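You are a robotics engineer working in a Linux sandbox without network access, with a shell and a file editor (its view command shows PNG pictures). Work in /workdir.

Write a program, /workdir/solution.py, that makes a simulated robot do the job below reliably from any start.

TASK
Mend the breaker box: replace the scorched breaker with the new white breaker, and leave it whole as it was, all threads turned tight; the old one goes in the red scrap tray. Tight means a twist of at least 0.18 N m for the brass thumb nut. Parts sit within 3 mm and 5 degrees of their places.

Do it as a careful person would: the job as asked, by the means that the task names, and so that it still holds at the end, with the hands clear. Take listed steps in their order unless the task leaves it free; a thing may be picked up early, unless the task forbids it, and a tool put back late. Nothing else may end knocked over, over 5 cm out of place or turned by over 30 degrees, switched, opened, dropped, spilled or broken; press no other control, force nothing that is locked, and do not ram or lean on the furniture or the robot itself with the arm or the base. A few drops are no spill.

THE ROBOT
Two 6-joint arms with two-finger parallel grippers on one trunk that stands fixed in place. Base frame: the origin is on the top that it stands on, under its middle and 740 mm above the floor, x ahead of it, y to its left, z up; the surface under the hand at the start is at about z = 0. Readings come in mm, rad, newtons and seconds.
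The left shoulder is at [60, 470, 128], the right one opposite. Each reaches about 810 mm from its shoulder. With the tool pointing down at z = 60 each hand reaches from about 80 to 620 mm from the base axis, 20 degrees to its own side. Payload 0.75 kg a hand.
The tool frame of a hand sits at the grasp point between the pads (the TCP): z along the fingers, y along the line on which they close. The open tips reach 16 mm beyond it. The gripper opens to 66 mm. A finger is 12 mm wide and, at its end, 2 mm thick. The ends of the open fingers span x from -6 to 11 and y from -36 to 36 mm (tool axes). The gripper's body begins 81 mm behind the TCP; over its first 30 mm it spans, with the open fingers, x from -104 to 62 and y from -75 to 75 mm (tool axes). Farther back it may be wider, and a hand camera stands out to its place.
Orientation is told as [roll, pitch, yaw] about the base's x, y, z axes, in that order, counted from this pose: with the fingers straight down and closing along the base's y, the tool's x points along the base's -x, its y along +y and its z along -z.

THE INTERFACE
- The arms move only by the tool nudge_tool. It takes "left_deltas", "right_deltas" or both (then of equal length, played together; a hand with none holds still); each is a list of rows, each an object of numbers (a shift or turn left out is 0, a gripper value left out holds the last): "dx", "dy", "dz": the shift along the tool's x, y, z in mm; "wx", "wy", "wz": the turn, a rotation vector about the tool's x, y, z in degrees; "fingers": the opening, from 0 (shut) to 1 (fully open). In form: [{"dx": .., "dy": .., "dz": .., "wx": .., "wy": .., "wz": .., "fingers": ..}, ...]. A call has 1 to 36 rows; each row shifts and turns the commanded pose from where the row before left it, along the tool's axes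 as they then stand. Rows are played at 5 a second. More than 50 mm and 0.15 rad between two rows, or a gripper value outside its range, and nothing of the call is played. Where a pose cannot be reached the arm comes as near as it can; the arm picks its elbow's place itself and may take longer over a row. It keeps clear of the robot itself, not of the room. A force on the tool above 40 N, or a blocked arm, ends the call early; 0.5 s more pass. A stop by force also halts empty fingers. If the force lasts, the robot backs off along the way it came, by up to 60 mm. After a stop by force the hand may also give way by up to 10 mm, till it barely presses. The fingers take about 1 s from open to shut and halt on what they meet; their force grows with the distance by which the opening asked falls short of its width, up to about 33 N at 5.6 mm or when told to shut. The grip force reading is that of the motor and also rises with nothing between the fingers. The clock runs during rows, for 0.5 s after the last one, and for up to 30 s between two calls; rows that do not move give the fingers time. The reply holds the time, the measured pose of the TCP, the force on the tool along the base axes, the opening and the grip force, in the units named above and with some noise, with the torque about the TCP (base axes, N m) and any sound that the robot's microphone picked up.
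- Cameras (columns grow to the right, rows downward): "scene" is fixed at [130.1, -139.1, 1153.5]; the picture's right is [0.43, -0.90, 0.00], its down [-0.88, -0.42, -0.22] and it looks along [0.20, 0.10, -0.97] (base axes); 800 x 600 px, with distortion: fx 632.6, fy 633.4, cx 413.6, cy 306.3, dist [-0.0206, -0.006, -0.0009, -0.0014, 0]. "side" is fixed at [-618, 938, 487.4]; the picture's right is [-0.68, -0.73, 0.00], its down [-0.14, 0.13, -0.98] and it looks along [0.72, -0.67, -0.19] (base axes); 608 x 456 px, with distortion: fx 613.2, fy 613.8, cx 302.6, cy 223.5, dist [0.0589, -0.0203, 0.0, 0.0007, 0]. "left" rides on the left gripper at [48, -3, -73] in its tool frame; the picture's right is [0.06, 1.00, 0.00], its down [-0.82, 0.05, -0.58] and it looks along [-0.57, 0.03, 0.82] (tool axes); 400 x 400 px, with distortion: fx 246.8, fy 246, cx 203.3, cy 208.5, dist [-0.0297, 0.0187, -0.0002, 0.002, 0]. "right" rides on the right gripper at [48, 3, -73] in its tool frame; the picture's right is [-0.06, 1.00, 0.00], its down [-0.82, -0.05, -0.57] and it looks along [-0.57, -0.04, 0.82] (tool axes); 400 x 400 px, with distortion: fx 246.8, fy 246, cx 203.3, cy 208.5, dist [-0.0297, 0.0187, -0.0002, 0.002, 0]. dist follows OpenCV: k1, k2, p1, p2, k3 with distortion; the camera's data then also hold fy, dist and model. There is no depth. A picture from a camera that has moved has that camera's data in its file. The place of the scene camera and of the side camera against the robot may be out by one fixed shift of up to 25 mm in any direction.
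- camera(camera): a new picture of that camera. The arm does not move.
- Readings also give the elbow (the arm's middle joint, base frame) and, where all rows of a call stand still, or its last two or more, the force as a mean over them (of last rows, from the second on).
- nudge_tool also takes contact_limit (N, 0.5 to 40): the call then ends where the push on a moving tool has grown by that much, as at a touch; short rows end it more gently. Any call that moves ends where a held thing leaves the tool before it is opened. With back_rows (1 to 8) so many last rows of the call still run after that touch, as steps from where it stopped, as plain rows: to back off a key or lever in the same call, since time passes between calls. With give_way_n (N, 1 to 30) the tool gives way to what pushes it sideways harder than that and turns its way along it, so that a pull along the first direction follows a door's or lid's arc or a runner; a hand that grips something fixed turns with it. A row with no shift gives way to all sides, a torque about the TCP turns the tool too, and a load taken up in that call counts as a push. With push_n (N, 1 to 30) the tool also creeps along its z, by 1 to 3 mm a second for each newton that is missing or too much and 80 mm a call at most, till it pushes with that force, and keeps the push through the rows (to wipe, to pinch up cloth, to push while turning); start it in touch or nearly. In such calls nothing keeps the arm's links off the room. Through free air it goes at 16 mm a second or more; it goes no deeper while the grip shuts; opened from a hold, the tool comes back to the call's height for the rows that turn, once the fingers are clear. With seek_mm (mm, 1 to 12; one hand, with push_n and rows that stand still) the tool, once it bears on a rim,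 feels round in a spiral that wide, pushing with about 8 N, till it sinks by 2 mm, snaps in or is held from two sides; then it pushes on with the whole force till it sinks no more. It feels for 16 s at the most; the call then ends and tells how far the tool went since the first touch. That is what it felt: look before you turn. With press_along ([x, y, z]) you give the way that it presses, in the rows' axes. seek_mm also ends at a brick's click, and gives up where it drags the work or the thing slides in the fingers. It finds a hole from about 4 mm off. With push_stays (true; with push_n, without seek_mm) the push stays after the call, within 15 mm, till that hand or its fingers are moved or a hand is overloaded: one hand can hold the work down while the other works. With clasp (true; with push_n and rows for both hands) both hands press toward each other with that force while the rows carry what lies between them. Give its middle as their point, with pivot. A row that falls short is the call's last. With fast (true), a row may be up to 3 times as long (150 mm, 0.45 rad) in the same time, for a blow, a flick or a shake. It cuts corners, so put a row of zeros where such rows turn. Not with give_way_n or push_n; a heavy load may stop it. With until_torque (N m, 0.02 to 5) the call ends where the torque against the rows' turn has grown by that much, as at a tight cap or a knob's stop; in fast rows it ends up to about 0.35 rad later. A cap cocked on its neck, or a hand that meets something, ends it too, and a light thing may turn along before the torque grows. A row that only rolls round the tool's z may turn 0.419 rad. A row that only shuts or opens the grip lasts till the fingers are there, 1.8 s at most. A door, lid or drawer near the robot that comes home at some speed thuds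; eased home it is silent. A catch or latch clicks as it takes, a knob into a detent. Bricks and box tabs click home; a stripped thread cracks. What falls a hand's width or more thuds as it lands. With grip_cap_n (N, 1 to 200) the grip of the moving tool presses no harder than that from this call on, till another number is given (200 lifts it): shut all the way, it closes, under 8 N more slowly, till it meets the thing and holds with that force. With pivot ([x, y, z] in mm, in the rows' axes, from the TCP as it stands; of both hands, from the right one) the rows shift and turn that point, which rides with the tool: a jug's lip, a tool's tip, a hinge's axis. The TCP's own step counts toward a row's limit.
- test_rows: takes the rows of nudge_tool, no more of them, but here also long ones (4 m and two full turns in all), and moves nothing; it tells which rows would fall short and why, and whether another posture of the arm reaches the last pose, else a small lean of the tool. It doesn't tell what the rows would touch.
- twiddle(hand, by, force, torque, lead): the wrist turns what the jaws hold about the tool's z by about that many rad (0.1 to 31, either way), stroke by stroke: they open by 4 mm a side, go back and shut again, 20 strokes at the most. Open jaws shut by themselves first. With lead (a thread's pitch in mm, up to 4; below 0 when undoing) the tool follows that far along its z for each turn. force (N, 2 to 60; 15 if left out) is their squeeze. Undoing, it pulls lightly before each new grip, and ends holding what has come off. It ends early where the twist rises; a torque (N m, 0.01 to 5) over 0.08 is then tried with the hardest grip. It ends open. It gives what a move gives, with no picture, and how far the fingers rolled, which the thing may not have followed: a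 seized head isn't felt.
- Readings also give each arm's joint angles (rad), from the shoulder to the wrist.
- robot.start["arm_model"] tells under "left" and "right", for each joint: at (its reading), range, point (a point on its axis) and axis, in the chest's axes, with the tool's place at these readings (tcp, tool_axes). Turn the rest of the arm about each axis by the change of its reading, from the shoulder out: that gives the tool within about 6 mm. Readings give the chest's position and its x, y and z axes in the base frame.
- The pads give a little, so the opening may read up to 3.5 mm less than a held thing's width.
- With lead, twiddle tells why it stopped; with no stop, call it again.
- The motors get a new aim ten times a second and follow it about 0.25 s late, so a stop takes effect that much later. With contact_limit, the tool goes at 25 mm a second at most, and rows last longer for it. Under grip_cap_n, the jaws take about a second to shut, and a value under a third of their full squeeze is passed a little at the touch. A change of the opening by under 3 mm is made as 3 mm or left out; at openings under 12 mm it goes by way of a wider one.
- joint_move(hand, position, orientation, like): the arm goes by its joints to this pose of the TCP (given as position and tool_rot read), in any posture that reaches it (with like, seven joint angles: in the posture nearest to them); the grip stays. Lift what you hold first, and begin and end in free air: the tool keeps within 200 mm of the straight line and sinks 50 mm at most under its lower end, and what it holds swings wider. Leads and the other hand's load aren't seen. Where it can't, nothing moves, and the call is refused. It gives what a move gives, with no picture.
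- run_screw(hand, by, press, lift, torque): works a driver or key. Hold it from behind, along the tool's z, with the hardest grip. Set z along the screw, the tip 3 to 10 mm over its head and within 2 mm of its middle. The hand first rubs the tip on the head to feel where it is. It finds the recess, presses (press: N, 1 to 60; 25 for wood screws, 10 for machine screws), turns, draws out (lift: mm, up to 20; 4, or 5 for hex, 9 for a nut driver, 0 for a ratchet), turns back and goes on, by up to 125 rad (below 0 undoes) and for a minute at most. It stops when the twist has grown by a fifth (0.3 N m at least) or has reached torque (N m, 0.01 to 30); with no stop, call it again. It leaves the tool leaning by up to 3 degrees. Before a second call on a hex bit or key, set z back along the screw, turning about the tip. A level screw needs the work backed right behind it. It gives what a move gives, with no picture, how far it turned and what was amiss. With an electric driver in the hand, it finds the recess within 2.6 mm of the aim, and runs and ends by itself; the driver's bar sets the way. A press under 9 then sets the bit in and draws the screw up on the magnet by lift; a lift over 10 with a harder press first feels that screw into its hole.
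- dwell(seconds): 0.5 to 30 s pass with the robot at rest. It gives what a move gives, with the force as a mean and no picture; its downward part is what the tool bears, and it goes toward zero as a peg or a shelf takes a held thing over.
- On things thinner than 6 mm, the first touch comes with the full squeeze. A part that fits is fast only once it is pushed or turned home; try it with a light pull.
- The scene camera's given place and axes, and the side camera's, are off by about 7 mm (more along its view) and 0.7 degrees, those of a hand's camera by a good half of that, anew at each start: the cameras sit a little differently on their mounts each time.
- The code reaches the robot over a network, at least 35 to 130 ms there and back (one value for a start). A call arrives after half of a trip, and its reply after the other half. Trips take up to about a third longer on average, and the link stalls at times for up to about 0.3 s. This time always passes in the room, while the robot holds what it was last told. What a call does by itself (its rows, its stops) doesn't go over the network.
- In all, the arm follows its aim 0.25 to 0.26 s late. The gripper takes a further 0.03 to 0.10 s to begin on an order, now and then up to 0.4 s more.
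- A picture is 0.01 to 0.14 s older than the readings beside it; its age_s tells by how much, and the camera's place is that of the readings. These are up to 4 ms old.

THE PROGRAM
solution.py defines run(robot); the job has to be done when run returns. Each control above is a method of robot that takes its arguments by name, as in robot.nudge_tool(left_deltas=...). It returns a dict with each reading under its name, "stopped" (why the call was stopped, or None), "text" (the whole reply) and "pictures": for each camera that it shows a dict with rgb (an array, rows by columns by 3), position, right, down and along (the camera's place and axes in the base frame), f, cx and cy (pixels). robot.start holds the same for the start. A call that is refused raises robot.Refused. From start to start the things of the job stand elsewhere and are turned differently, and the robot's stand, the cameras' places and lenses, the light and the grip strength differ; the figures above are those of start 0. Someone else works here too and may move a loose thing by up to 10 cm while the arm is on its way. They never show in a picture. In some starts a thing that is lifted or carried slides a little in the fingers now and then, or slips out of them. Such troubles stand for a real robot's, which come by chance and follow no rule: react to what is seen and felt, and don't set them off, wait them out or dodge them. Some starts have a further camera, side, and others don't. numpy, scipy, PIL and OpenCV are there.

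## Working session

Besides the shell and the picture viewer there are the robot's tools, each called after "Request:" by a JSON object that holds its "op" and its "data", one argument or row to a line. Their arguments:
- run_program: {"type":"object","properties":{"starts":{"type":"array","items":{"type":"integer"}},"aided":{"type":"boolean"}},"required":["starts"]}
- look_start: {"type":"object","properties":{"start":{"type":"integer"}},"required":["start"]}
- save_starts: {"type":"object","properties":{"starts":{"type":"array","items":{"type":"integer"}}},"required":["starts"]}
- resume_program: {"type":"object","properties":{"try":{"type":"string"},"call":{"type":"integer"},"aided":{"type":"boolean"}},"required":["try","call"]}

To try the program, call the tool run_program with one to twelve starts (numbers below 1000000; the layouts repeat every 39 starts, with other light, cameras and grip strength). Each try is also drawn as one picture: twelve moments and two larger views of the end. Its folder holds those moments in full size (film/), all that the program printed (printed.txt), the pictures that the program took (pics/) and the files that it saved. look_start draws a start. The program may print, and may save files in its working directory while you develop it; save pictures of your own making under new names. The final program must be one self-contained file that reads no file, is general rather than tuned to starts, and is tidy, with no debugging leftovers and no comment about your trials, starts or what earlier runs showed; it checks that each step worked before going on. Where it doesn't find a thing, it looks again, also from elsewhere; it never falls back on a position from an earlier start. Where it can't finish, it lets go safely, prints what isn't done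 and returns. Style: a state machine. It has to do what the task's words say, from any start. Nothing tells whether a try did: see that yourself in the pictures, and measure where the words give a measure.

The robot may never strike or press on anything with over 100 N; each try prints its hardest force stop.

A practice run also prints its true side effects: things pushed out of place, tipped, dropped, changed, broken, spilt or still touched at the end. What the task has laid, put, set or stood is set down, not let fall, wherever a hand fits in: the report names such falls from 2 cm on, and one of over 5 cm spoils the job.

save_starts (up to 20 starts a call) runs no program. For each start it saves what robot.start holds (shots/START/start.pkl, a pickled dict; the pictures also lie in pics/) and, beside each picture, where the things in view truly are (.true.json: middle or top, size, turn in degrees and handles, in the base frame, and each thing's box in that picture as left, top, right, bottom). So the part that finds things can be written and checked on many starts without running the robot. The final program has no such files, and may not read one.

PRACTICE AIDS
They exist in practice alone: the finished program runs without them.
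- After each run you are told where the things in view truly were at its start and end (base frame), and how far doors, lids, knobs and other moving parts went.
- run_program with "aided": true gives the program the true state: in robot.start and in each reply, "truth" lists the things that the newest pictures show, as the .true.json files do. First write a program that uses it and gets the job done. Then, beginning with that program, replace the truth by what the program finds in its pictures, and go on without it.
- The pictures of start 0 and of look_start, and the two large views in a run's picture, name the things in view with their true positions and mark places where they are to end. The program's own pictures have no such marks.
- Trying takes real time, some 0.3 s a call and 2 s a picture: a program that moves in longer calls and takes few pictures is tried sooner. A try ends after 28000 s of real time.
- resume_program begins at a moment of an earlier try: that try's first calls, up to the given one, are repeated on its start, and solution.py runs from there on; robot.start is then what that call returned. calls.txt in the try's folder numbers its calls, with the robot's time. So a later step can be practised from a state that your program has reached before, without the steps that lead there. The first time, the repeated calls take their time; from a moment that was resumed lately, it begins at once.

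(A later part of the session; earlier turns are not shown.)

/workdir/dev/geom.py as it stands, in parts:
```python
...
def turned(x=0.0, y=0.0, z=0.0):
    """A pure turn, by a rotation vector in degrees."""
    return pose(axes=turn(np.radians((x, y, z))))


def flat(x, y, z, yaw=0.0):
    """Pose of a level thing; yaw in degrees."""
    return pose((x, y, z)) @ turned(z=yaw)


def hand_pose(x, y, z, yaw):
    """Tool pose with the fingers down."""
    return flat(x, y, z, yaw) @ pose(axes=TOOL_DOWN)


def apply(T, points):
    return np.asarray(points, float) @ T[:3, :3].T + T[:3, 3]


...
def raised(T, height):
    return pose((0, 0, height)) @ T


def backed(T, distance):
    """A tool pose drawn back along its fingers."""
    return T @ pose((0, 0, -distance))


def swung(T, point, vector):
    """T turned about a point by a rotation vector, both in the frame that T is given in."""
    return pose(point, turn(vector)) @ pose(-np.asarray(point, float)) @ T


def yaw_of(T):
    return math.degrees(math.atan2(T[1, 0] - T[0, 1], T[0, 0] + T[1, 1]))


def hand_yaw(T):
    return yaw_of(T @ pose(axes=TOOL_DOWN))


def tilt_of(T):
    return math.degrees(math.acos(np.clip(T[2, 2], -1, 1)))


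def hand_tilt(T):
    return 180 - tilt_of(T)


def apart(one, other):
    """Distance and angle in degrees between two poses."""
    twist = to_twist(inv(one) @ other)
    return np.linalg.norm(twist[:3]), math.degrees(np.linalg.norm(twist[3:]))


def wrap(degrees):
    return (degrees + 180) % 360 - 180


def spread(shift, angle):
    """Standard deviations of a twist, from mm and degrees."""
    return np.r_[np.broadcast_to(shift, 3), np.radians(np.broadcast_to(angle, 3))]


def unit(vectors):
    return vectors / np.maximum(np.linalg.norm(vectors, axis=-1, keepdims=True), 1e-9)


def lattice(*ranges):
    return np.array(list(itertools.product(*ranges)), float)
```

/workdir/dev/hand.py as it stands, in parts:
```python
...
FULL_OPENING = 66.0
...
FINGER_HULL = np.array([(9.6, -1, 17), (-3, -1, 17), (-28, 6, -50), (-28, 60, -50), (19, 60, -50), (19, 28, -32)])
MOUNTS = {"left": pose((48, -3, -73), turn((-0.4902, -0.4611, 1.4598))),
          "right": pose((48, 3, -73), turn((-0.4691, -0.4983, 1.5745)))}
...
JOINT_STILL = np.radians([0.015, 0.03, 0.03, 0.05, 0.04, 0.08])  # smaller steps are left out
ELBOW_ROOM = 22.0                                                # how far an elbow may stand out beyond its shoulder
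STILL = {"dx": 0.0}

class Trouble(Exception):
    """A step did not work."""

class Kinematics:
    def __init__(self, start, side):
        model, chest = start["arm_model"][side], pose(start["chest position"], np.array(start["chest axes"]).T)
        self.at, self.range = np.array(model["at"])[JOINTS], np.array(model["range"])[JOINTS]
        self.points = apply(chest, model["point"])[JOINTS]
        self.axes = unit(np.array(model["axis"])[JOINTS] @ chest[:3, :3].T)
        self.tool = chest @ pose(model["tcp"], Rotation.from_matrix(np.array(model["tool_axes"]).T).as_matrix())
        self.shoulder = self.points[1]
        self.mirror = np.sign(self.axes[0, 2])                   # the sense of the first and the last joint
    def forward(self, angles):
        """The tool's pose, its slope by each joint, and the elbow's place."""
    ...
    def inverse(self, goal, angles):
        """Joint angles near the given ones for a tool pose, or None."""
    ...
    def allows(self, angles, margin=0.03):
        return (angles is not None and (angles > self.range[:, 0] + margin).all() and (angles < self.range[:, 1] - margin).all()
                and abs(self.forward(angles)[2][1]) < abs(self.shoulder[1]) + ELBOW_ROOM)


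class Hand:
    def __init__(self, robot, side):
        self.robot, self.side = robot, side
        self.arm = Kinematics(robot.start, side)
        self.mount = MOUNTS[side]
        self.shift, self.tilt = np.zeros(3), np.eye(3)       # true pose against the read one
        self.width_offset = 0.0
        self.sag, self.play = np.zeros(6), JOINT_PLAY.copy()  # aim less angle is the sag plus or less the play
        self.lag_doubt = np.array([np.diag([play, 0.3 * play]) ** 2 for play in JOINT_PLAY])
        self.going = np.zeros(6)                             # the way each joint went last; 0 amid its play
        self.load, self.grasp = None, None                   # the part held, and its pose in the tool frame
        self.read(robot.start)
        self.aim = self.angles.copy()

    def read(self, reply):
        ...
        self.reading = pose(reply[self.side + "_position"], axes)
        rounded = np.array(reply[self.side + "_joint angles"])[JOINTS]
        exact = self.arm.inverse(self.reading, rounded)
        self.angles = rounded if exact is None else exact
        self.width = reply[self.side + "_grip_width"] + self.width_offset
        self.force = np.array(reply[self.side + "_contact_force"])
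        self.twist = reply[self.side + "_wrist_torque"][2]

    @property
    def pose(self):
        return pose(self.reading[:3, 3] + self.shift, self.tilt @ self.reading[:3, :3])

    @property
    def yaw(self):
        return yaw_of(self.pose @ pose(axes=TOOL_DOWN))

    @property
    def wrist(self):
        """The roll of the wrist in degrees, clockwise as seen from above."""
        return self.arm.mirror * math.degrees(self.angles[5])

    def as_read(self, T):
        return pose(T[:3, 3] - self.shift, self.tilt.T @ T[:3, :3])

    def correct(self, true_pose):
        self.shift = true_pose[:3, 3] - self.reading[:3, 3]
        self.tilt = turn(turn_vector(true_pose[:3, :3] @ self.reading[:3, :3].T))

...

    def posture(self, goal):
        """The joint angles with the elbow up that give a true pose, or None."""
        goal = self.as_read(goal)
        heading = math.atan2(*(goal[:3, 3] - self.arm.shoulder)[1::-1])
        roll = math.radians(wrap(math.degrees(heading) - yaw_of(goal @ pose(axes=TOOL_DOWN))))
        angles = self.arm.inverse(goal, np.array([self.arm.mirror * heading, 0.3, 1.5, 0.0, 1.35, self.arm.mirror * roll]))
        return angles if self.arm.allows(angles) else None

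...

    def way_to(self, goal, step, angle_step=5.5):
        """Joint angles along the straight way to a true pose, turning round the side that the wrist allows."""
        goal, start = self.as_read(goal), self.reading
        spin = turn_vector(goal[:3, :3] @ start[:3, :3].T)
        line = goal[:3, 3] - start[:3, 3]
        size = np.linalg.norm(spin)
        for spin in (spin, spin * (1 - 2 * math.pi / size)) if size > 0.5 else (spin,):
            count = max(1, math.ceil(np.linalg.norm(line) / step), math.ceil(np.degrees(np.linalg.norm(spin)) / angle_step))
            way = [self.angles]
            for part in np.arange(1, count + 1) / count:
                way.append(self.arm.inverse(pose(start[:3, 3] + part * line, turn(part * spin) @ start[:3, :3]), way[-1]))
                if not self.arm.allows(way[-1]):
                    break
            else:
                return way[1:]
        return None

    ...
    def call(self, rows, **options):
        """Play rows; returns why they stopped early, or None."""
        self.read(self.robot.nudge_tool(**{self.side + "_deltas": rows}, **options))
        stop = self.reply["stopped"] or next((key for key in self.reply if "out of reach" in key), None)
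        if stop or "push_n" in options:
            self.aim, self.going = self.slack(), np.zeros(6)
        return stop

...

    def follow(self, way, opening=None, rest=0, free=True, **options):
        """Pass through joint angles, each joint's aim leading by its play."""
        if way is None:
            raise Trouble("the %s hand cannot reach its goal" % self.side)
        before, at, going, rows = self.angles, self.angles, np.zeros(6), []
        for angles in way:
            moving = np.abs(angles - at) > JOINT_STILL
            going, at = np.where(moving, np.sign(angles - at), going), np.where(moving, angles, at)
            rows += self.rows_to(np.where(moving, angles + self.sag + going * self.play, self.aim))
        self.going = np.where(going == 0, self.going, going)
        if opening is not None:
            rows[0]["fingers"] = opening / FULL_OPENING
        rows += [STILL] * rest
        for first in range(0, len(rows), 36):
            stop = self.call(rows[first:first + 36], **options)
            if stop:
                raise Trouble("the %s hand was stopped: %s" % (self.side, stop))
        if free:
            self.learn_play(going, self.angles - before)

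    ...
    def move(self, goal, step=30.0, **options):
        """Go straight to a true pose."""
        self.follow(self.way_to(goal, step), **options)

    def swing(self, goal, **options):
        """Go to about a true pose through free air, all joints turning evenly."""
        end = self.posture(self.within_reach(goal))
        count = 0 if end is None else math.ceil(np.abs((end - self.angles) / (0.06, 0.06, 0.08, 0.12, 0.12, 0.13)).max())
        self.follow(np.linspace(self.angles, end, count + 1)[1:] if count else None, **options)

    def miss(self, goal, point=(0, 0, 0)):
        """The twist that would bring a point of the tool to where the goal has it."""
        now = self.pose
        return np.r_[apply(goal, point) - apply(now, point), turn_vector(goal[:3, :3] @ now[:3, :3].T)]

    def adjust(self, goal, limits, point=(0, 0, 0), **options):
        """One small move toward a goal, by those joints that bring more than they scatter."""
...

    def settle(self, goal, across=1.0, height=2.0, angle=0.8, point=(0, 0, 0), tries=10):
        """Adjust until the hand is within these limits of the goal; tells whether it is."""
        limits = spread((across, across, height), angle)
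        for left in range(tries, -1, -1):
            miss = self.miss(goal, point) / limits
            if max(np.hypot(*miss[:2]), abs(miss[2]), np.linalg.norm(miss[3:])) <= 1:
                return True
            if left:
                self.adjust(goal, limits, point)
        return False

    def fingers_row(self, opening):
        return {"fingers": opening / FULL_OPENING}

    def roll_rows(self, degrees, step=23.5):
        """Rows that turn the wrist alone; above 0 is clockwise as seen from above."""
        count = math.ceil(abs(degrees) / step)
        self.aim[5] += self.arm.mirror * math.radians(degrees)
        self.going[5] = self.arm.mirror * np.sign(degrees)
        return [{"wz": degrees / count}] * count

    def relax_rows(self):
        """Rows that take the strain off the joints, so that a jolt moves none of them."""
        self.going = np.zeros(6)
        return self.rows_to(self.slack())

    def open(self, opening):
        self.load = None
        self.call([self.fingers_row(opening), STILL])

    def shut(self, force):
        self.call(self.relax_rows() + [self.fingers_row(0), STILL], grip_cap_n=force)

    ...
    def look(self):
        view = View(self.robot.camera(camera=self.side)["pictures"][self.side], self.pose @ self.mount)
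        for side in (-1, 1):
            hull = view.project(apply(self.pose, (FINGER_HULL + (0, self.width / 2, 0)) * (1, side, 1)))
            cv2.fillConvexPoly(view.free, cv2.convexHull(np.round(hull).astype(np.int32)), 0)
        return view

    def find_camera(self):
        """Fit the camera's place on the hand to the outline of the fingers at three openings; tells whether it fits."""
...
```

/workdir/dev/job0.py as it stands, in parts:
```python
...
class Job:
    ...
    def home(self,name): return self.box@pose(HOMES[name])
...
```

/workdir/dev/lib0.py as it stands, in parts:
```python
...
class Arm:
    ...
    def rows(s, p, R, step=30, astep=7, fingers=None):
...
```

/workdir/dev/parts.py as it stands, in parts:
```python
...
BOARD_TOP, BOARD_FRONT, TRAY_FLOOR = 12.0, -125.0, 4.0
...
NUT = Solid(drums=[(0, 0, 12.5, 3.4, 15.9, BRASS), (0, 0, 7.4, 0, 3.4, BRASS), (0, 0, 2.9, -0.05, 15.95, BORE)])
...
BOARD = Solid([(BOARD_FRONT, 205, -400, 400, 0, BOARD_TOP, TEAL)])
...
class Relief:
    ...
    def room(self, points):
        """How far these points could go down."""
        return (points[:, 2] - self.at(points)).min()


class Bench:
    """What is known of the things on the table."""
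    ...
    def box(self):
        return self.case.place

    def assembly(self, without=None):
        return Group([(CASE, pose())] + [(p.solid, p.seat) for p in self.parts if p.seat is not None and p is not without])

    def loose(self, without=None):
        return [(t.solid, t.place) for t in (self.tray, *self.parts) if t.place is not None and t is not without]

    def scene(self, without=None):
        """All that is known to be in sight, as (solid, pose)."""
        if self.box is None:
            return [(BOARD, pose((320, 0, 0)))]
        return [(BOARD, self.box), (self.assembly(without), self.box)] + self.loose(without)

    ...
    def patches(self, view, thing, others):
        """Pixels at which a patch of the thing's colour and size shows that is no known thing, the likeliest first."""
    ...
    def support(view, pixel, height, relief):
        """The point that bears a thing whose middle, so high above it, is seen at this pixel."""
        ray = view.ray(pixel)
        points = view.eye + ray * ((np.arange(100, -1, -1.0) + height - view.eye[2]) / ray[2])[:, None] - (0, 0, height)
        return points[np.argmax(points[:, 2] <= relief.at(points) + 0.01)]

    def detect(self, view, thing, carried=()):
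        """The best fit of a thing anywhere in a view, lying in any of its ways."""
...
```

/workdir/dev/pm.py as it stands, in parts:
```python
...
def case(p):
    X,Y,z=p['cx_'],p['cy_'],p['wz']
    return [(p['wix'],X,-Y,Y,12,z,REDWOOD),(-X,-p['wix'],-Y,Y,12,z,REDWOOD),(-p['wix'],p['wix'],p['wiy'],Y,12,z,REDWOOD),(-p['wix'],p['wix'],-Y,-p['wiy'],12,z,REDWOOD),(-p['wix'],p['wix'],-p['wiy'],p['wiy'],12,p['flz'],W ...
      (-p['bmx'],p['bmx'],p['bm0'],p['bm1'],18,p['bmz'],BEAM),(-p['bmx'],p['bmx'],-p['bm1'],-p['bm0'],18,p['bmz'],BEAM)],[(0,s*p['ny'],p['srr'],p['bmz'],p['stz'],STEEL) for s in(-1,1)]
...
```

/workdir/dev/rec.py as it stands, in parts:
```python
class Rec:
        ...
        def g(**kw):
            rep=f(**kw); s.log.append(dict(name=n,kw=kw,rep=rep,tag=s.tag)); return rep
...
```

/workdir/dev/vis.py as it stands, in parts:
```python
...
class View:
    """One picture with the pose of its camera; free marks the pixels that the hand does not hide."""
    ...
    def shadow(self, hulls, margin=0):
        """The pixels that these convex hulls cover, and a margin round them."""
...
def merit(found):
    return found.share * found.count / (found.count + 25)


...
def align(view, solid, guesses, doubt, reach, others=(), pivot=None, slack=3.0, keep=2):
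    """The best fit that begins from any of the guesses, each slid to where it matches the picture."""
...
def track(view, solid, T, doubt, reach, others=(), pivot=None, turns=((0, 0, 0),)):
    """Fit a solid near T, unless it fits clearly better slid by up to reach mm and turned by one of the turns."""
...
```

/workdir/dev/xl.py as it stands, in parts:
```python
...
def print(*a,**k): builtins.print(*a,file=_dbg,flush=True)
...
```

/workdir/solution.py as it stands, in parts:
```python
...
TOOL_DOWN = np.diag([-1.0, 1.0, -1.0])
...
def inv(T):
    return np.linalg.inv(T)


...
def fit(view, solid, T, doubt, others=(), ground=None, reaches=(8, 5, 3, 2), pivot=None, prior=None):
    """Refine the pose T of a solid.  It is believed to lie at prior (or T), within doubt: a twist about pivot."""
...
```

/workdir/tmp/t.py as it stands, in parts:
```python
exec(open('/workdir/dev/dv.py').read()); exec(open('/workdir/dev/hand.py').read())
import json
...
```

```bash
cd /workdir; python3 - <<'P'
import re
s=open('dev/hand.py').read()
s=s.replace('''MOUNTS = {"left"''','''HAND_BODY = lattice(np.linspace(-104, 62, 12), np.linspace(-75, 75, 11), (-81, -111))
MOUNTS = {"left"''')
s=s.replace('''ELBOW_ROOM = 22.0                                                # how far an elbow may stand out beyond its shoulder
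''','''JOINT_PACE = np.array([0.06, 0.06, 0.08, 0.12, 0.12, 0.13])      # rad a row through free air
ELBOW_ROOM = 30.0                                                # how far an elbow may stand out beyond its shoulder
CRUISE = 106.0                                                   # nothing on the table is this tall
''')
s=s.replace('''class Kinematics:''','''def hand_points(opening):
    """Points on the fingers and the body of a hand, in its tool frame."""
    tip, root = lattice((-3, 3, 9), (0, 3), (16,)), lattice((-40, -8, 25), (0, 42), (-80,))
    finger = np.linspace(tip, root, 25).reshape(-1, 3) + (0, opening / 2, 0)
    return np.vstack([finger, finger * (1, -1, 1), HAND_BODY])


class Kinematics:''')
s=s.replace('''        self.load, self.grasp = None, None                   # the part held, and its pose in the tool frame
''','''        self.load, self.grip, self.grasp = None, None, None  # the part held, how, and its pose in the tool frame
''')
a=s.index('    @property\n    def pose(self):'); b=s.index('    @property\n    def wrist(self):')
s=s[:a]+'''    @property
    def pose(self):
        return self.as_true(self.reading)

'''+s[b:]
s=s.replace('''    def as_read(self, T):''','''    @property
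    def carried(self):
        return [] if self.load is None else [(self.load.solid, self.pose @ self.grasp)]

    def holds(self):
        return abs(self.width + 1.5 - self.grip.width) < 4

    def as_true(self, T):
        return pose(T[:3, 3] + self.shift, self.tilt @ T[:3, :3])

    def as_read(self, T):''')
a=s.index('    def posture(self, goal):'); b=s.index('    def way_to(self')
s=s[:a]+'''    def distance(self, point):
        return np.linalg.norm((point - self.arm.shoulder)[:2])

    def posture(self, goal, near=None):
        """The joint angles with the elbow up that give a true pose, or None."""
        goal = self.as_read(goal)
        if near is None:
            heading = math.atan2(*(goal[:3, 3] - self.arm.shoulder)[1::-1])
            roll = math.radians(wrap(math.degrees(heading) - hand_yaw(goal)))
            near = np.array([self.arm.mirror * heading, 0.3, 1.5, 0.0, 1.35, self.arm.mirror * roll])
        angles = self.arm.inverse(goal, near)
        return angles if self.arm.allows(angles) else None

    def reach(self, goal, near=None, most=30):
        """The goal with the fingers leant, from or toward the shoulder, as little as the arm asks, and its posture."""
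        axis = np.cross(unit((goal[:3, 3] - self.arm.shoulder) * (1, 1, 0)), (0, 0, 1))
        for lean in np.radians(sorted(range(-most, most + 1, 2), key=abs)):
            leant = swung(goal, goal[:3, 3], lean * axis)
            angles = self.posture(leant, near)
            if angles is not None and angles[2] > 0.4:
                return leant, angles
        raise Trouble("the %s hand cannot reach %s" % (self.side, goal[:3, 3].round()))

    def reaches(self, goal, most=0):
        try:
            return self.reach(goal, most=most) is not None
        except Trouble:
            return False

'''+s[b:]
s=s.replace("yaw_of(goal @ pose(axes=TOOL_DOWN))","hand_yaw(goal)")
a=s.index('    def swing(self'); b=s.index('    def miss(self')
s=s[:a]+'''    def travel(self, goal, **options):
        """Rise, and go over all things on the table to a goal or to above it, all joints turning evenly."""
        points = hand_points(self.width)
        if self.load is not None:
            points = np.vstack([points, apply(self.grasp, self.load.shell)])

        def lack(T):
            return max(0.0, CRUISE - apply(T, points)[:, 2].min())

        way = [self.angles]
        for height in np.arange(lack(self.pose), 0, -20)[::-1]:
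            way.append(self.reach(raised(self.pose, height), way[-1])[1])
        end = self.reach(raised(goal, lack(goal)))[1]
        for angles in np.linspace(way[-1], end, math.ceil(np.abs((end - way[-1]) / JOINT_PACE).max()) + 1)[1:]:
            T = self.as_true(self.arm.forward(angles)[0])
            way.append(self.reach(raised(T, lack(T)), angles)[1] if lack(T) > 2 else angles)
        self.follow(way, **options)

'''+s[b:]
a=s.index('    def settle(self'); b=s.index('    def fingers_row(self')
s=s[:a]+'''    def settle(self, goal, across=1.0, height=2.0, angle=0.8, point=(0, 0, 0)):
        """Adjust until the hand is within these limits of the goal; they widen if that takes long."""
        limits = spread((across, across, height), angle)
        for tries in range(16):
            miss = self.miss(goal, point) / limits
            if max(np.hypot(*miss[:2]), abs(miss[2]), np.linalg.norm(miss[3:])) <= 1 + 0.012 * tries ** 2:
                return
            self.adjust(goal, limits, point)
        raise Trouble("the %s hand does not get to its goal" % self.side)

    def push_down(self, force, rows=8, **options):
        self.call([STILL] * rows, push_n=force, press_along=(-self.pose[2, :3]).tolist(), **options)

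'''+s[b:]
s=s.replace('''        self.load = None
        self.call([self.fingers_row(opening), STILL])''','''        self.load = None
        self.call([self.fingers_row(min(opening, FULL_OPENING)), STILL])''')
a=s.index('        for side in (-1, 1):\n            hull = view.project'); b=s.index('        return view\n\n    def find_camera')
s=s[:a]+'''        finger = FINGER_HULL + (0, self.width / 2, 0)
        view.free[view.shadow([apply(self.pose, finger * (1, side, 1)) for side in (-1, 1)])] = 0
'''+s[b:]
s=s.replace('''        if opening is not None:
            rows[0]["fingers"] = opening / FULL_OPENING
        rows += [STILL] * rest
''','''        rows += [STILL] * rest
''').replace("def follow(self, way, opening=None, rest=0, free=True, **options):","def follow(self, way, rest=0, free=True, **options):")
open('dev/hand.py','w').write(s)
P
cat > /workdir/dev/job.py <<'P'
# --------------------------------------------------------------------------
# The job.
# --------------------------------------------------------------------------
FULL_GRIP = 200.0
NUT_OPENING = 34.0
TIGHT = 0.33                                           # N m at the wrist, its friction included
HAND_DOUBT = spread(3, 1.5)
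GRASP_DOUBT = spread((2, 0.7, 2), (2, 4, 1.5))
MOST_TROUBLES = 20


class Job:
    """The state machine.  Each state is a method that does one step, checks it and returns the next state."""

    def __init__(self, robot):
        self.robot, self.bench = robot, Bench()
        self.hands = {side: Hand(robot, side) for side in ("left", "right")}
        self.hand, self.part = self.hands["right"], None       # the hand at work, and what it works on
        self.prepared = False
        self.scene_fix = pose()                                # corrects the given place of the scene camera
        self.troubles = 0

    def step(self, state):
        try:
            return state()
        except (Trouble, self.robot.Refused) as trouble:
            print("Trouble: %s." % trouble)
            self.troubles += 1
            if state == self.give_up:
                return self.report
            return self.recover if self.troubles < MOST_TROUBLES else self.give_up

    # ---- states ----

    def choose(self):
        bench, hand = self.bench, self.hand
        if not self.prepared:
            return self.prepare
        if bench.box is None:
            return self.find_box
        self.part = next((thing for thing in (*bench.parts, bench.tray) if thing.lost and thing is not hand.load), None)
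        if self.part is not None and (hand.load is None or self.part is bench.tray):
            return self.search
        if hand.load is not None:
            self.part = hand.load
            if self.part is bench.old:
                return self.scrap
            fits = bench.old.done and self.part is bench.due() and hand.grip.fitting and hand is self.own_hand(self.part)
            return self.insert if fits else self.park
        self.part = next((part for part in bench.parts if part.astray), bench.due())
        if self.part is None:
            return self.finish
        if self.part.is_nut and self.part.seat is not None:
            if bench.old.done:
                return self.screw_down
            if not self.part.loosened:
                return self.unscrew
        return self.take

    def prepare(self):
        """Learn where each camera sits on its hand."""
        for hand in self.hands.values():
            self.use(hand)
            side = np.sign(hand.arm.shoulder[1])
            for x, y, z in ((310, 440, 290), (330, 250, 220), (180, 220, 220)):
                hand.travel(hand_pose(x, side * y, z, 0))
                if hand.find_camera():
                    break
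            else:
                raise Trouble("the %s camera does not show its fingers" % hand.side)
        self.prepared = True
        return self.choose

    def find_box(self):
        """The hand's camera tells where the box is, the scene camera how it is turned."""
        bench, overview = self.bench, self.overview()
        seen = self.find(bench.case)
        rough = flat(*seen[:2, 3], 0, yaw_of(seen))
        guesses = [rough @ turned(z=yaw) for yaw in (-6, -3, 0, 3, 6)]
        above = align(overview, bench.case.solid, guesses, spread((25, 25, 15), (0.7, 0.7, 4)), 60, [(BOARD, rough)])
        level = flat(0, 0, 0, yaw_of(above.pose if merit(above) > 0.45 else rough))
        tcp = self.hand.pose[:3, 3]
        middle = tcp + apply(level, seen[:3, :3].T @ (seen[:3, 3] - tcp))
        bench.case.place = pose((*middle[:2], 0)) @ level
        self.hand.correct(bench.box @ inv(seen) @ self.hand.pose)
        if merit(above) > 0.45:
            self.scene_fix = bench.box @ inv(above.pose)
        return self.choose

    def search(self):
        self.bench.note(self.part, self.find(self.part))
        return self.choose

    def unscrew(self):
        nut = self.part
        self.go_to_nut(nut)
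        for _ in range(max(1, math.ceil((THREAD_LENGTH + 0.25 - self.height_of(nut)) / 0.9))):
            self.stroke(nut, 162, -324, FULL_GRIP if self.height_of(nut) < 0.8 else 22)
        self.leave_nut(nut)
        if self.height_of(nut) < THREAD_LENGTH - 1.2:
            raise Trouble("the %s has not come up" % nut.name)
        nut.loosened = True
        return self.choose

    def take(self):
        bench, part = self.bench, self.part
        planned = bench.pose_of(part)
        hand, grip, opening = self.plan_grip(part)
        self.use(hand)
        hand.travel(backed(planned @ grip.pose, 60))
        hand.open(opening)
        for distance, height in ((60, 12), (26, 4), (0, 1.5)):
            goal = hand.reach(backed(bench.pose_of(part) @ grip.pose, distance))[0]
            hand.move(goal, step=6 + distance / 3)
            view = self.look(wide=distance == 60)
            if part.seat is None:
                self.spot(part, view, needed=distance > 0)
                if max(apart(planned, part.place)) > 20:
                    hand.move(backed(hand.pose, 60 - distance))
                    return self.choose
            if distance < 60:
                hand.settle(hand.reach(backed(bench.pose_of(part) @ grip.pose, distance))[0], 0.8, height)
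        hand.grip, hand.grasp = grip, inv(hand.pose) @ bench.pose_of(part)
        hand.shut(FULL_GRIP)
        if not hand.holds():
            raise Trouble("the grip on the %s is not right" % part.name)
        return self.lift

    def lift(self):
        hand, part = self.hand, self.part
        start, seat = hand.pose, part.seat
        hand.load, part.seat, part.place = part, None, None
        hand.move(hand.reach(raised(start, 20))[0], step=3, free=False)
        if hand.holds() and hand.pose[2, 3] < start[2, 3] + 5:
            hand.call(hand.relax_rows())
            hand.load, part.seat, part.loosened = None, seat, False
            raise Trouble("the %s does not come up" % part.name)
        if seat is not None:
            hand.move(raised(start, max(part.entry + 10, 40) - (seat[2, 3] - part.home[2, 3])), step=8)
        self.look()
        return self.choose

    def park(self):
        bench, hand, part = self.bench, self.hand, self.part
        spot = self.plan_spot(part)
        hand.travel(spot @ inv(hand.grasp))
        self.look(wide=True)
        try:
            hand.move(hand.reach(raised(spot, 24) @ inv(hand.grasp))[0], step=10, contact_limit=20)
        except Trouble:
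            if hand.holds():
                bench.strangers.append((part.solid, raised(spot, 40)))
            raise
        view = self.look()
        if part is bench.busbar:
            edge = fit(view, BOARD, bench.box, spread((3, 0.01, 0.3), (0.1, 0.01, 1)), hand.carried, spot)
            if merit(edge) > 0.3:
                spot = edge.pose @ inv(bench.box) @ spot
        self.touch_down(spot)
        if part is bench.busbar:
            hand.move(pose(EDGE_SLIDE * bench.box[:3, 0]) @ hand.pose, step=1.5, free=False)
        self.let_go(part)
        part.astray = tilt_of(part.place) > 25
        return self.choose

    def scrap(self):
        bench, hand, part = self.bench, self.hand, self.part
        hand.travel(self.plan_spot(part) @ inv(hand.grasp))
        self.spot(bench.tray, self.look(wide=True))
        spot = self.plan_spot(part)
        hand.move(hand.reach(raised(spot, 45) @ inv(hand.grasp))[0], step=15)
        self.spot(bench.tray, self.look())
        self.touch_down(self.plan_spot(part))
        self.let_go(part)
        bench.note(part, part.place)
        return self.choose

    def insert(self):
        bench, hand, part = self.bench, self.hand, self.part
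        if part.is_nut:
            hand.grasp = hand.grasp @ turned(z=part.yaws[0] - hand_yaw(inv(hand.grasp))).T
        hand.travel(self.over_home(part.entry + 18))
        self.look(wide=True)
        hand.move(self.over_home(part.entry + 20), step=10)
        for height, across in ((18, 1.2), (10, 0.8), (5, 0.5), (5, 0.5)):
            self.look(needed=True)
            hand.settle(self.over_home(part.entry + height), across, 2.0, across, hand.grasp[:3, 3])
        if not self.sink():
            hand.push_down(6, seek_mm=2)
            if not self.sink():
                hand.move(raised(hand.pose, part.entry + 12 - self.load_height()), step=6, free=False)
                raise Trouble("the %s does not go into its place" % part.name)
        return self.press_home

    def press_home(self):
        bench, hand, part = self.bench, self.hand, self.part
        for force in (part.push, 1.3 * part.push):
            hand.push_down(force)
            self.look()
            if self.load_height() < (11 if part.is_nut else 0.7):
                break
        self.let_go(part)
        bench.note(part, part.place)
        if part.seat is None or not part.is_nut and self.height_of(part) > 0.9:
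            raise Trouble("the %s is not home" % part.name)
        part.done = not part.is_nut
        return self.choose

    def screw_down(self):
        nut = self.part
        self.go_to_nut(nut)
        for _ in range(16):
            if self.height_of(nut) > 1.9:
                stop = self.stroke(nut, -162, 324, 22, until_torque=0.15)
            else:
                stop = self.stroke(nut, -162, 190, FULL_GRIP, step=6, until_torque=0.12)
            self.hand.open(NUT_OPENING)
            self.measure_nut(nut)
            if stop and self.height_of(nut) < 1:
                return self.tighten
        raise Trouble("the %s does not go down" % nut.name)

    def tighten(self):
        hand, nut = self.hand, self.part
        hand.call(hand.roll_rows(-20 - hand.wrist))
        self.look()
        hand.settle(self.over_nut(nut, 19.5) @ pose((-2.5, 0, 0)), 1.0, 1.5, 1.2)
        hand.shut(FULL_GRIP)
        twists = [0.0]
        while len(twists) < 16 and np.mean(twists[-2:]) < TIGHT:
            hand.call(hand.roll_rows(3) + [STILL] * 3)
            twists.append(hand.twist)
        hand.call(hand.relax_rows())
        self.leave_nut(nut)
        if np.mean(twists[-2:]) < TIGHT or self.height_of(nut) > 1:
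            raise Trouble("the %s is not tight" % nut.name)
        nut.done = True
        return self.choose

    def recover(self):
        """Let go of what is fast, note what was lost, and draw back."""
        hand = self.hand
        hand.call(hand.relax_rows() + [STILL] * 3)
        if hand.load is not None and not hand.holds():
            hand.load.last_seen, hand.load = (hand.pose @ hand.grasp)[:3, 3], None
        if hand.load is None:
            hand.open(hand.width + 10)
        if hand.pose[2, 3] < CRUISE + 20:
            way_out = backed(hand.pose, 30) if hand.load is None else raised(hand.pose, 30)
            hand.move(hand.reach(way_out, hand.angles)[0], step=6, free=False)
        return self.choose

    def give_up(self):
        hand = self.hand
        if hand.load is not None and hand.holds():
            self.part = hand.load
            self.park()
        hand.open(hand.width + 10)
        self.rest()
        return self.report

    def finish(self):
        self.rest()
        return self.report

    def report(self):
        left = [part.name for part in self.bench.parts if not part.done]
        print("Not done: the %s." % ", the ".join(left) if left else "The breaker box is mended.")
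        return None

    # ---- looking ----

    def look(self, wide=False, needed=False):
        """A picture from the hand at work.  It corrects the lie of the load and, if it shows the box, the hand's pose."""
        bench, hand = self.bench, self.hand
        view = hand.look()
        if hand.load is not None:
            if not hand.holds():
                raise Trouble("the %s has slipped out" % hand.load.name)
            found = track(view, *hand.carried[0], GRASP_DOUBT, 8, bench.scene(), hand.pose,
                          [(0, lean, 0) for lean in range(-16, 17, 8)], enough=0.5)
            if found.share > 0.4:
                hand.grasp = inv(hand.pose) @ found.pose
        if bench.box is not None:
            others = [(BOARD, bench.box), *bench.loose(), *hand.carried]
            found = track(view, bench.assembly(), bench.box, spread(10, 4) if wide else HAND_DOUBT, 45 if wide else 12,
                          others, hand.pose, [(0, 0, yaw) for yaw in (-4, 0, 4)], enough=0.66)
            if found.share > 0.5 and found.count > (60 if needed else 140):
                hand.correct(bench.box @ inv(found.pose) @ hand.pose)
                view.camera = hand.pose @ hand.mount
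            elif needed:
                raise Trouble("the box is not seen clearly")
        return view

    def overview(self):
        """A picture from the scene camera, with the hands out of the way."""
        self.rest()
        view = View(self.robot.camera(camera="scene")["pictures"]["scene"])
        view.camera = self.scene_fix @ view.camera
        return view

    def likely_places(self, thing):
        """Where a thing was last seen, where the scene camera shows its colour, and then all over the table."""
        bench = self.bench
        if thing.last_seen is not None:
            yield thing.last_seen
        view, relief = self.overview(), bench.relief(without=thing)
        for pixel in bench.patches(view, thing, bench.scene(thing))[:4]:
            yield bench.support(view, pixel, thing.size[2] / 2, relief)
        yield from lattice((200, 400), (-330, -110, 110, 330), (0,))

    def find(self, thing):
        """The pose of a thing whose place is not known."""
        for point in self.likely_places(thing):
            if self.hand.load is None:
                self.use(min(self.hands.values(), key=lambda hand: hand.distance(point)))
            for nearer in (0, 1):
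                self.hand.travel(self.viewpoint(point, 125 + thing.size.max() / 2 + 30 * (1 - nearer)), rest=1)
                found = self.bench.detect(self.look(wide=True), thing, self.hand.carried)
                if merit(found) < 0.4 + 0.1 * nearer:
                    break
                point = apply(found.pose, thing.middle)
            else:
                return found.pose
        raise Trouble("the %s was not found" % thing.name)

    def viewpoint(self, point, height):
        """A pose from which the hand at work sees a point of the table."""
        shoulder = self.hand.arm.shoulder
        heading = math.degrees(math.atan2(*(point - shoulder)[1::-1]))
        distance = np.clip(self.hand.distance(point) - 15, 330, 520)
        return flat(*shoulder[:2], 0, heading) @ hand_pose(distance, 0, height, 0)

    def spot(self, thing, view, needed=True):
        """Correct the place of a loose thing; it counts as lost if it is needed and not there."""
        tilt = 1 if thing.solid is NUT else 4
        found = track(view, thing.solid, thing.place, spread((6, 6, 3), (tilt, tilt, 6)), 25 if needed else 4,
                      self.bench.scene(thing) + self.hand.carried, turns=[(0, 0, yaw) for yaw in (-8, 0, 8)], enough=0.7)
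        if merit(found) > 0.4:
            thing.place = found.pose
        elif needed:
            thing.last_seen, thing.place = thing.place[:3, 3], None
            raise Trouble("the %s is not where it was" % thing.name)

    def measure_nut(self, nut):
        """Correct how high a nut stands on its stud."""
        bench, view = self.bench, self.look(needed=True)
        found = track(view, NUT, bench.box @ nut.seat, spread((0.5, 0.5, 3), 0.3), 5, bench.scene(nut), enough=0.6)
        if found.share < 0.4:
            nut.last_seen, nut.seat = bench.pose_of(nut)[:3, 3], None
            raise Trouble("the %s is not on its stud" % nut.name)
        nut.seat = raised(nut.home, (inv(bench.box @ nut.home) @ found.pose)[2, 3])

    # ---- planning ----

    def own_hand(self, part):
        return min(self.hands.values(), key=lambda hand: hand.distance((self.bench.box @ part.home)[:3, 3]))

    def plan_grip(self, part):
        """The hand, the grip and the opening with which to take a part as it lies."""
        bench, place = self.bench, self.bench.pose_of(part)
        own, options = self.own_hand(part), []
        if part.seat is not None:
            grip = next(g for g in part.grips if g.lean == 0 and abs(wrap(hand_yaw(g.pose) - part.yaws[0])) < 1)
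            return own, grip, NUT_OPENING if part.is_nut else grip.width + 14
        close, wide = (bench.relief(margin, part) for margin in (2, 8))
        for grip, hand in itertools.product(part.grips, self.hands.values()):
            goal = place @ grip.pose
            if hand_tilt(goal) > MOST_LEAN or abs(goal[2, 1]) > 0.4:
                continue
            cost = 0.3 * hand_tilt(goal) + 30 * (hand is not own)
            cost += abs(grip.lean) if grip.fitting else 40 + tilt_of(part.best_lying(inv(grip.pose)))
            cost += 0.03 * abs(wrap(hand_yaw(goal) - math.degrees(math.atan2(*(goal[:3, 3] - hand.arm.shoulder)[1::-1]))))
            for spare, relief, penalty in ((14, wide, 0), (14, close, 6), (7, close, 14)):
                points = hand_points(grip.width + spare)
                if min(relief.room(apply(backed(goal, back), points)) for back in (0, 15, 30, 45)) > 1:
                    options.append((cost + penalty, len(options), hand, grip, grip.width + spare))
                    break
        for _, _, hand, grip, opening in sorted(options):
            if hand.reaches(place @ grip.pose, most=6) and hand.reaches(backed(place @ grip.pose, 60), most=16):
                return hand, grip, opening
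        part.last_seen, part.place = place[:3, 3], None
        raise Trouble("the %s cannot be gripped as it lies" % part.name)

    def plan_spot(self, part):
        """The pose in which to set the load down: as upright as the grip allows, clear of others, and near."""
        bench, hand = self.bench, self.hand
        lying, own = part.best_lying(hand.grasp), self.own_hand(part)
        now = hand.pose @ hand.grasp
        yaw = yaw_of(now @ inv(lying))
        if part is bench.old:
            turns = (yaw - yaw_of(bench.tray.place) + change for change in sorted(range(-180, 180, 30), key=abs))
            spots = [bench.tray.place @ flat(0, 0, TRAY_FLOOR, each) @ lying for each in turns]
        elif part is bench.busbar and tilt_of(lying) < 1:
            places = sorted(range(-350, 351, 20), key=lambda y: abs(y - 50))
            spots = [bench.box @ pose((BOARD_FRONT - EDGE_GAP, y, 0)) @ turned(y=4) for y in places]
        else:
            wish = apply(bench.box, part.parking)
            spots = (flat(*point, yaw + change) @ lying for point, change in bench.free_spots(wish))
        close, wide = bench.relief(2), bench.relief(0 if part is bench.old else 4 if part is bench.busbar else 16)
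        points = hand_points(hand.grip.width + 14)
        for spot in spots:
            goal = spot @ inv(hand.grasp)
            if part is not bench.old and (not 270 < own.distance(goal[:3, 3]) < 545 or not bench.bears(part, spot, wide)):
                continue
            if close.room(apply(goal, points)) > 0 and hand.reaches(goal) and hand.reaches(raised(goal, 60), most=10):
                return spot
        raise Trouble("there is no room for the %s" % part.name)

    # ---- handling ----

    def use(self, hand):
        if hand is not self.hand:
            self.rest()
            self.hand = hand

    def rest(self):
        goal = hand_pose(310, math.copysign(440, self.hand.arm.shoulder[1]), 290, 0)
        if apart(self.hand.pose, goal)[0] > 40:
            self.hand.travel(goal, rest=1)

    def touch_down(self, spot):
        hand = self.hand
        hand.settle(raised(spot, 16) @ inv(hand.grasp), 1.2, 4, 1, hand.grasp[:3, 3])
        hand.move(raised(spot, 5) @ inv(hand.grasp), step=4)
        hand.push_down(2, rows=10)

    def let_go(self, part):
        """Open, draw back, and see that the part stays."""
        hand = self.hand
        if not hand.holds():
            raise Trouble("the %s has slipped out" % part.name)
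        part.place = hand.pose @ hand.grasp
        hand.open(NUT_OPENING if part.is_nut else hand.grip.width + 14)
        hand.move(hand.reach(backed(hand.pose, 30), hand.angles)[0], step=6, rest=1)
        self.spot(part, self.look())

    def over_home(self, height):
        """The pose of the hand that holds its load so high over its home."""
        return raised(self.bench.box @ self.hand.load.home, height) @ inv(self.hand.grasp)

    def load_height(self):
        return (inv(self.bench.box @ self.hand.load.home) @ self.hand.pose @ self.hand.grasp)[2, 3]

    def sink(self):
        """Lower the load toward its home in short steps, keeping it in line; tells whether it got down."""
        hand, stalls = self.hand, 0
        floor = 10 if hand.load.is_nut else 4
        while stalls < 3 and self.load_height() > floor + 1:
            height = self.load_height()
            hand.adjust(self.over_home(max(height - 4, floor - 1)), spread((0.5, 0.5, 1.2), 0.5), hand.grasp[:3, 3], free=False)
            stalls = stalls + 1 if self.load_height() > height - 0.8 else 0
        return self.load_height() < floor + 2.5

    @staticmethod
    def height_of(part):
        return part.seat[2, 3] - part.home[2, 3]

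    def over_nut(self, nut, height, yaw=None):
        """The pose of the hand on the axis of a nut; its roll stays as it is unless a yaw is given."""
        yaw = hand_yaw(inv(self.bench.box) @ self.hand.pose) if yaw is None else yaw
        return self.bench.pose_of(nut) @ hand_pose(0, 0, height, yaw)

    def go_to_nut(self, nut):
        self.use(self.own_hand(nut))
        hand = self.hand
        hand.travel(self.over_nut(nut, 80, nut.yaws[0]), rest=1)
        hand.open(NUT_OPENING)
        self.look(wide=True, needed=True)
        hand.move(self.over_nut(nut, 46, nut.yaws[0]), step=15)
        self.measure_nut(nut)
        hand.settle(self.over_nut(nut, 42), 0.8, 4)
        hand.move(self.over_nut(nut, 22.5), step=5)

    def leave_nut(self, nut):
        hand = self.hand
        hand.open(NUT_OPENING)
        hand.move(backed(hand.pose, 24), step=6)
        hand.move(self.over_nut(nut, 46, nut.yaws[0]), rest=1)
        self.measure_nut(nut)

    def stroke(self, nut, start, by, force, step=23.5, **options):
        """Roll the open hand to a start, grip the nut and turn it, clockwise by so many degrees; returns the stop."""
        hand = self.hand
        hand.call([hand.fingers_row(NUT_OPENING)] + hand.roll_rows(start - hand.wrist))
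        hand.settle(self.over_nut(nut, 21.5), 1.0, 1.5, 1.2)
        stop = hand.call(hand.relax_rows() + [hand.fingers_row(0)] + hand.roll_rows(by, step), grip_cap_n=force, **options)
        nut.seat = raised(nut.home, np.clip(self.height_of(nut) - (hand.wrist - start) / 360, 0, THREAD_LENGTH))
        return stop


def run(robot):
    job = Job(robot)
    state = job.choose
    while state is not None:
        state = job.step(state)
P
```

```text
(no output)
```

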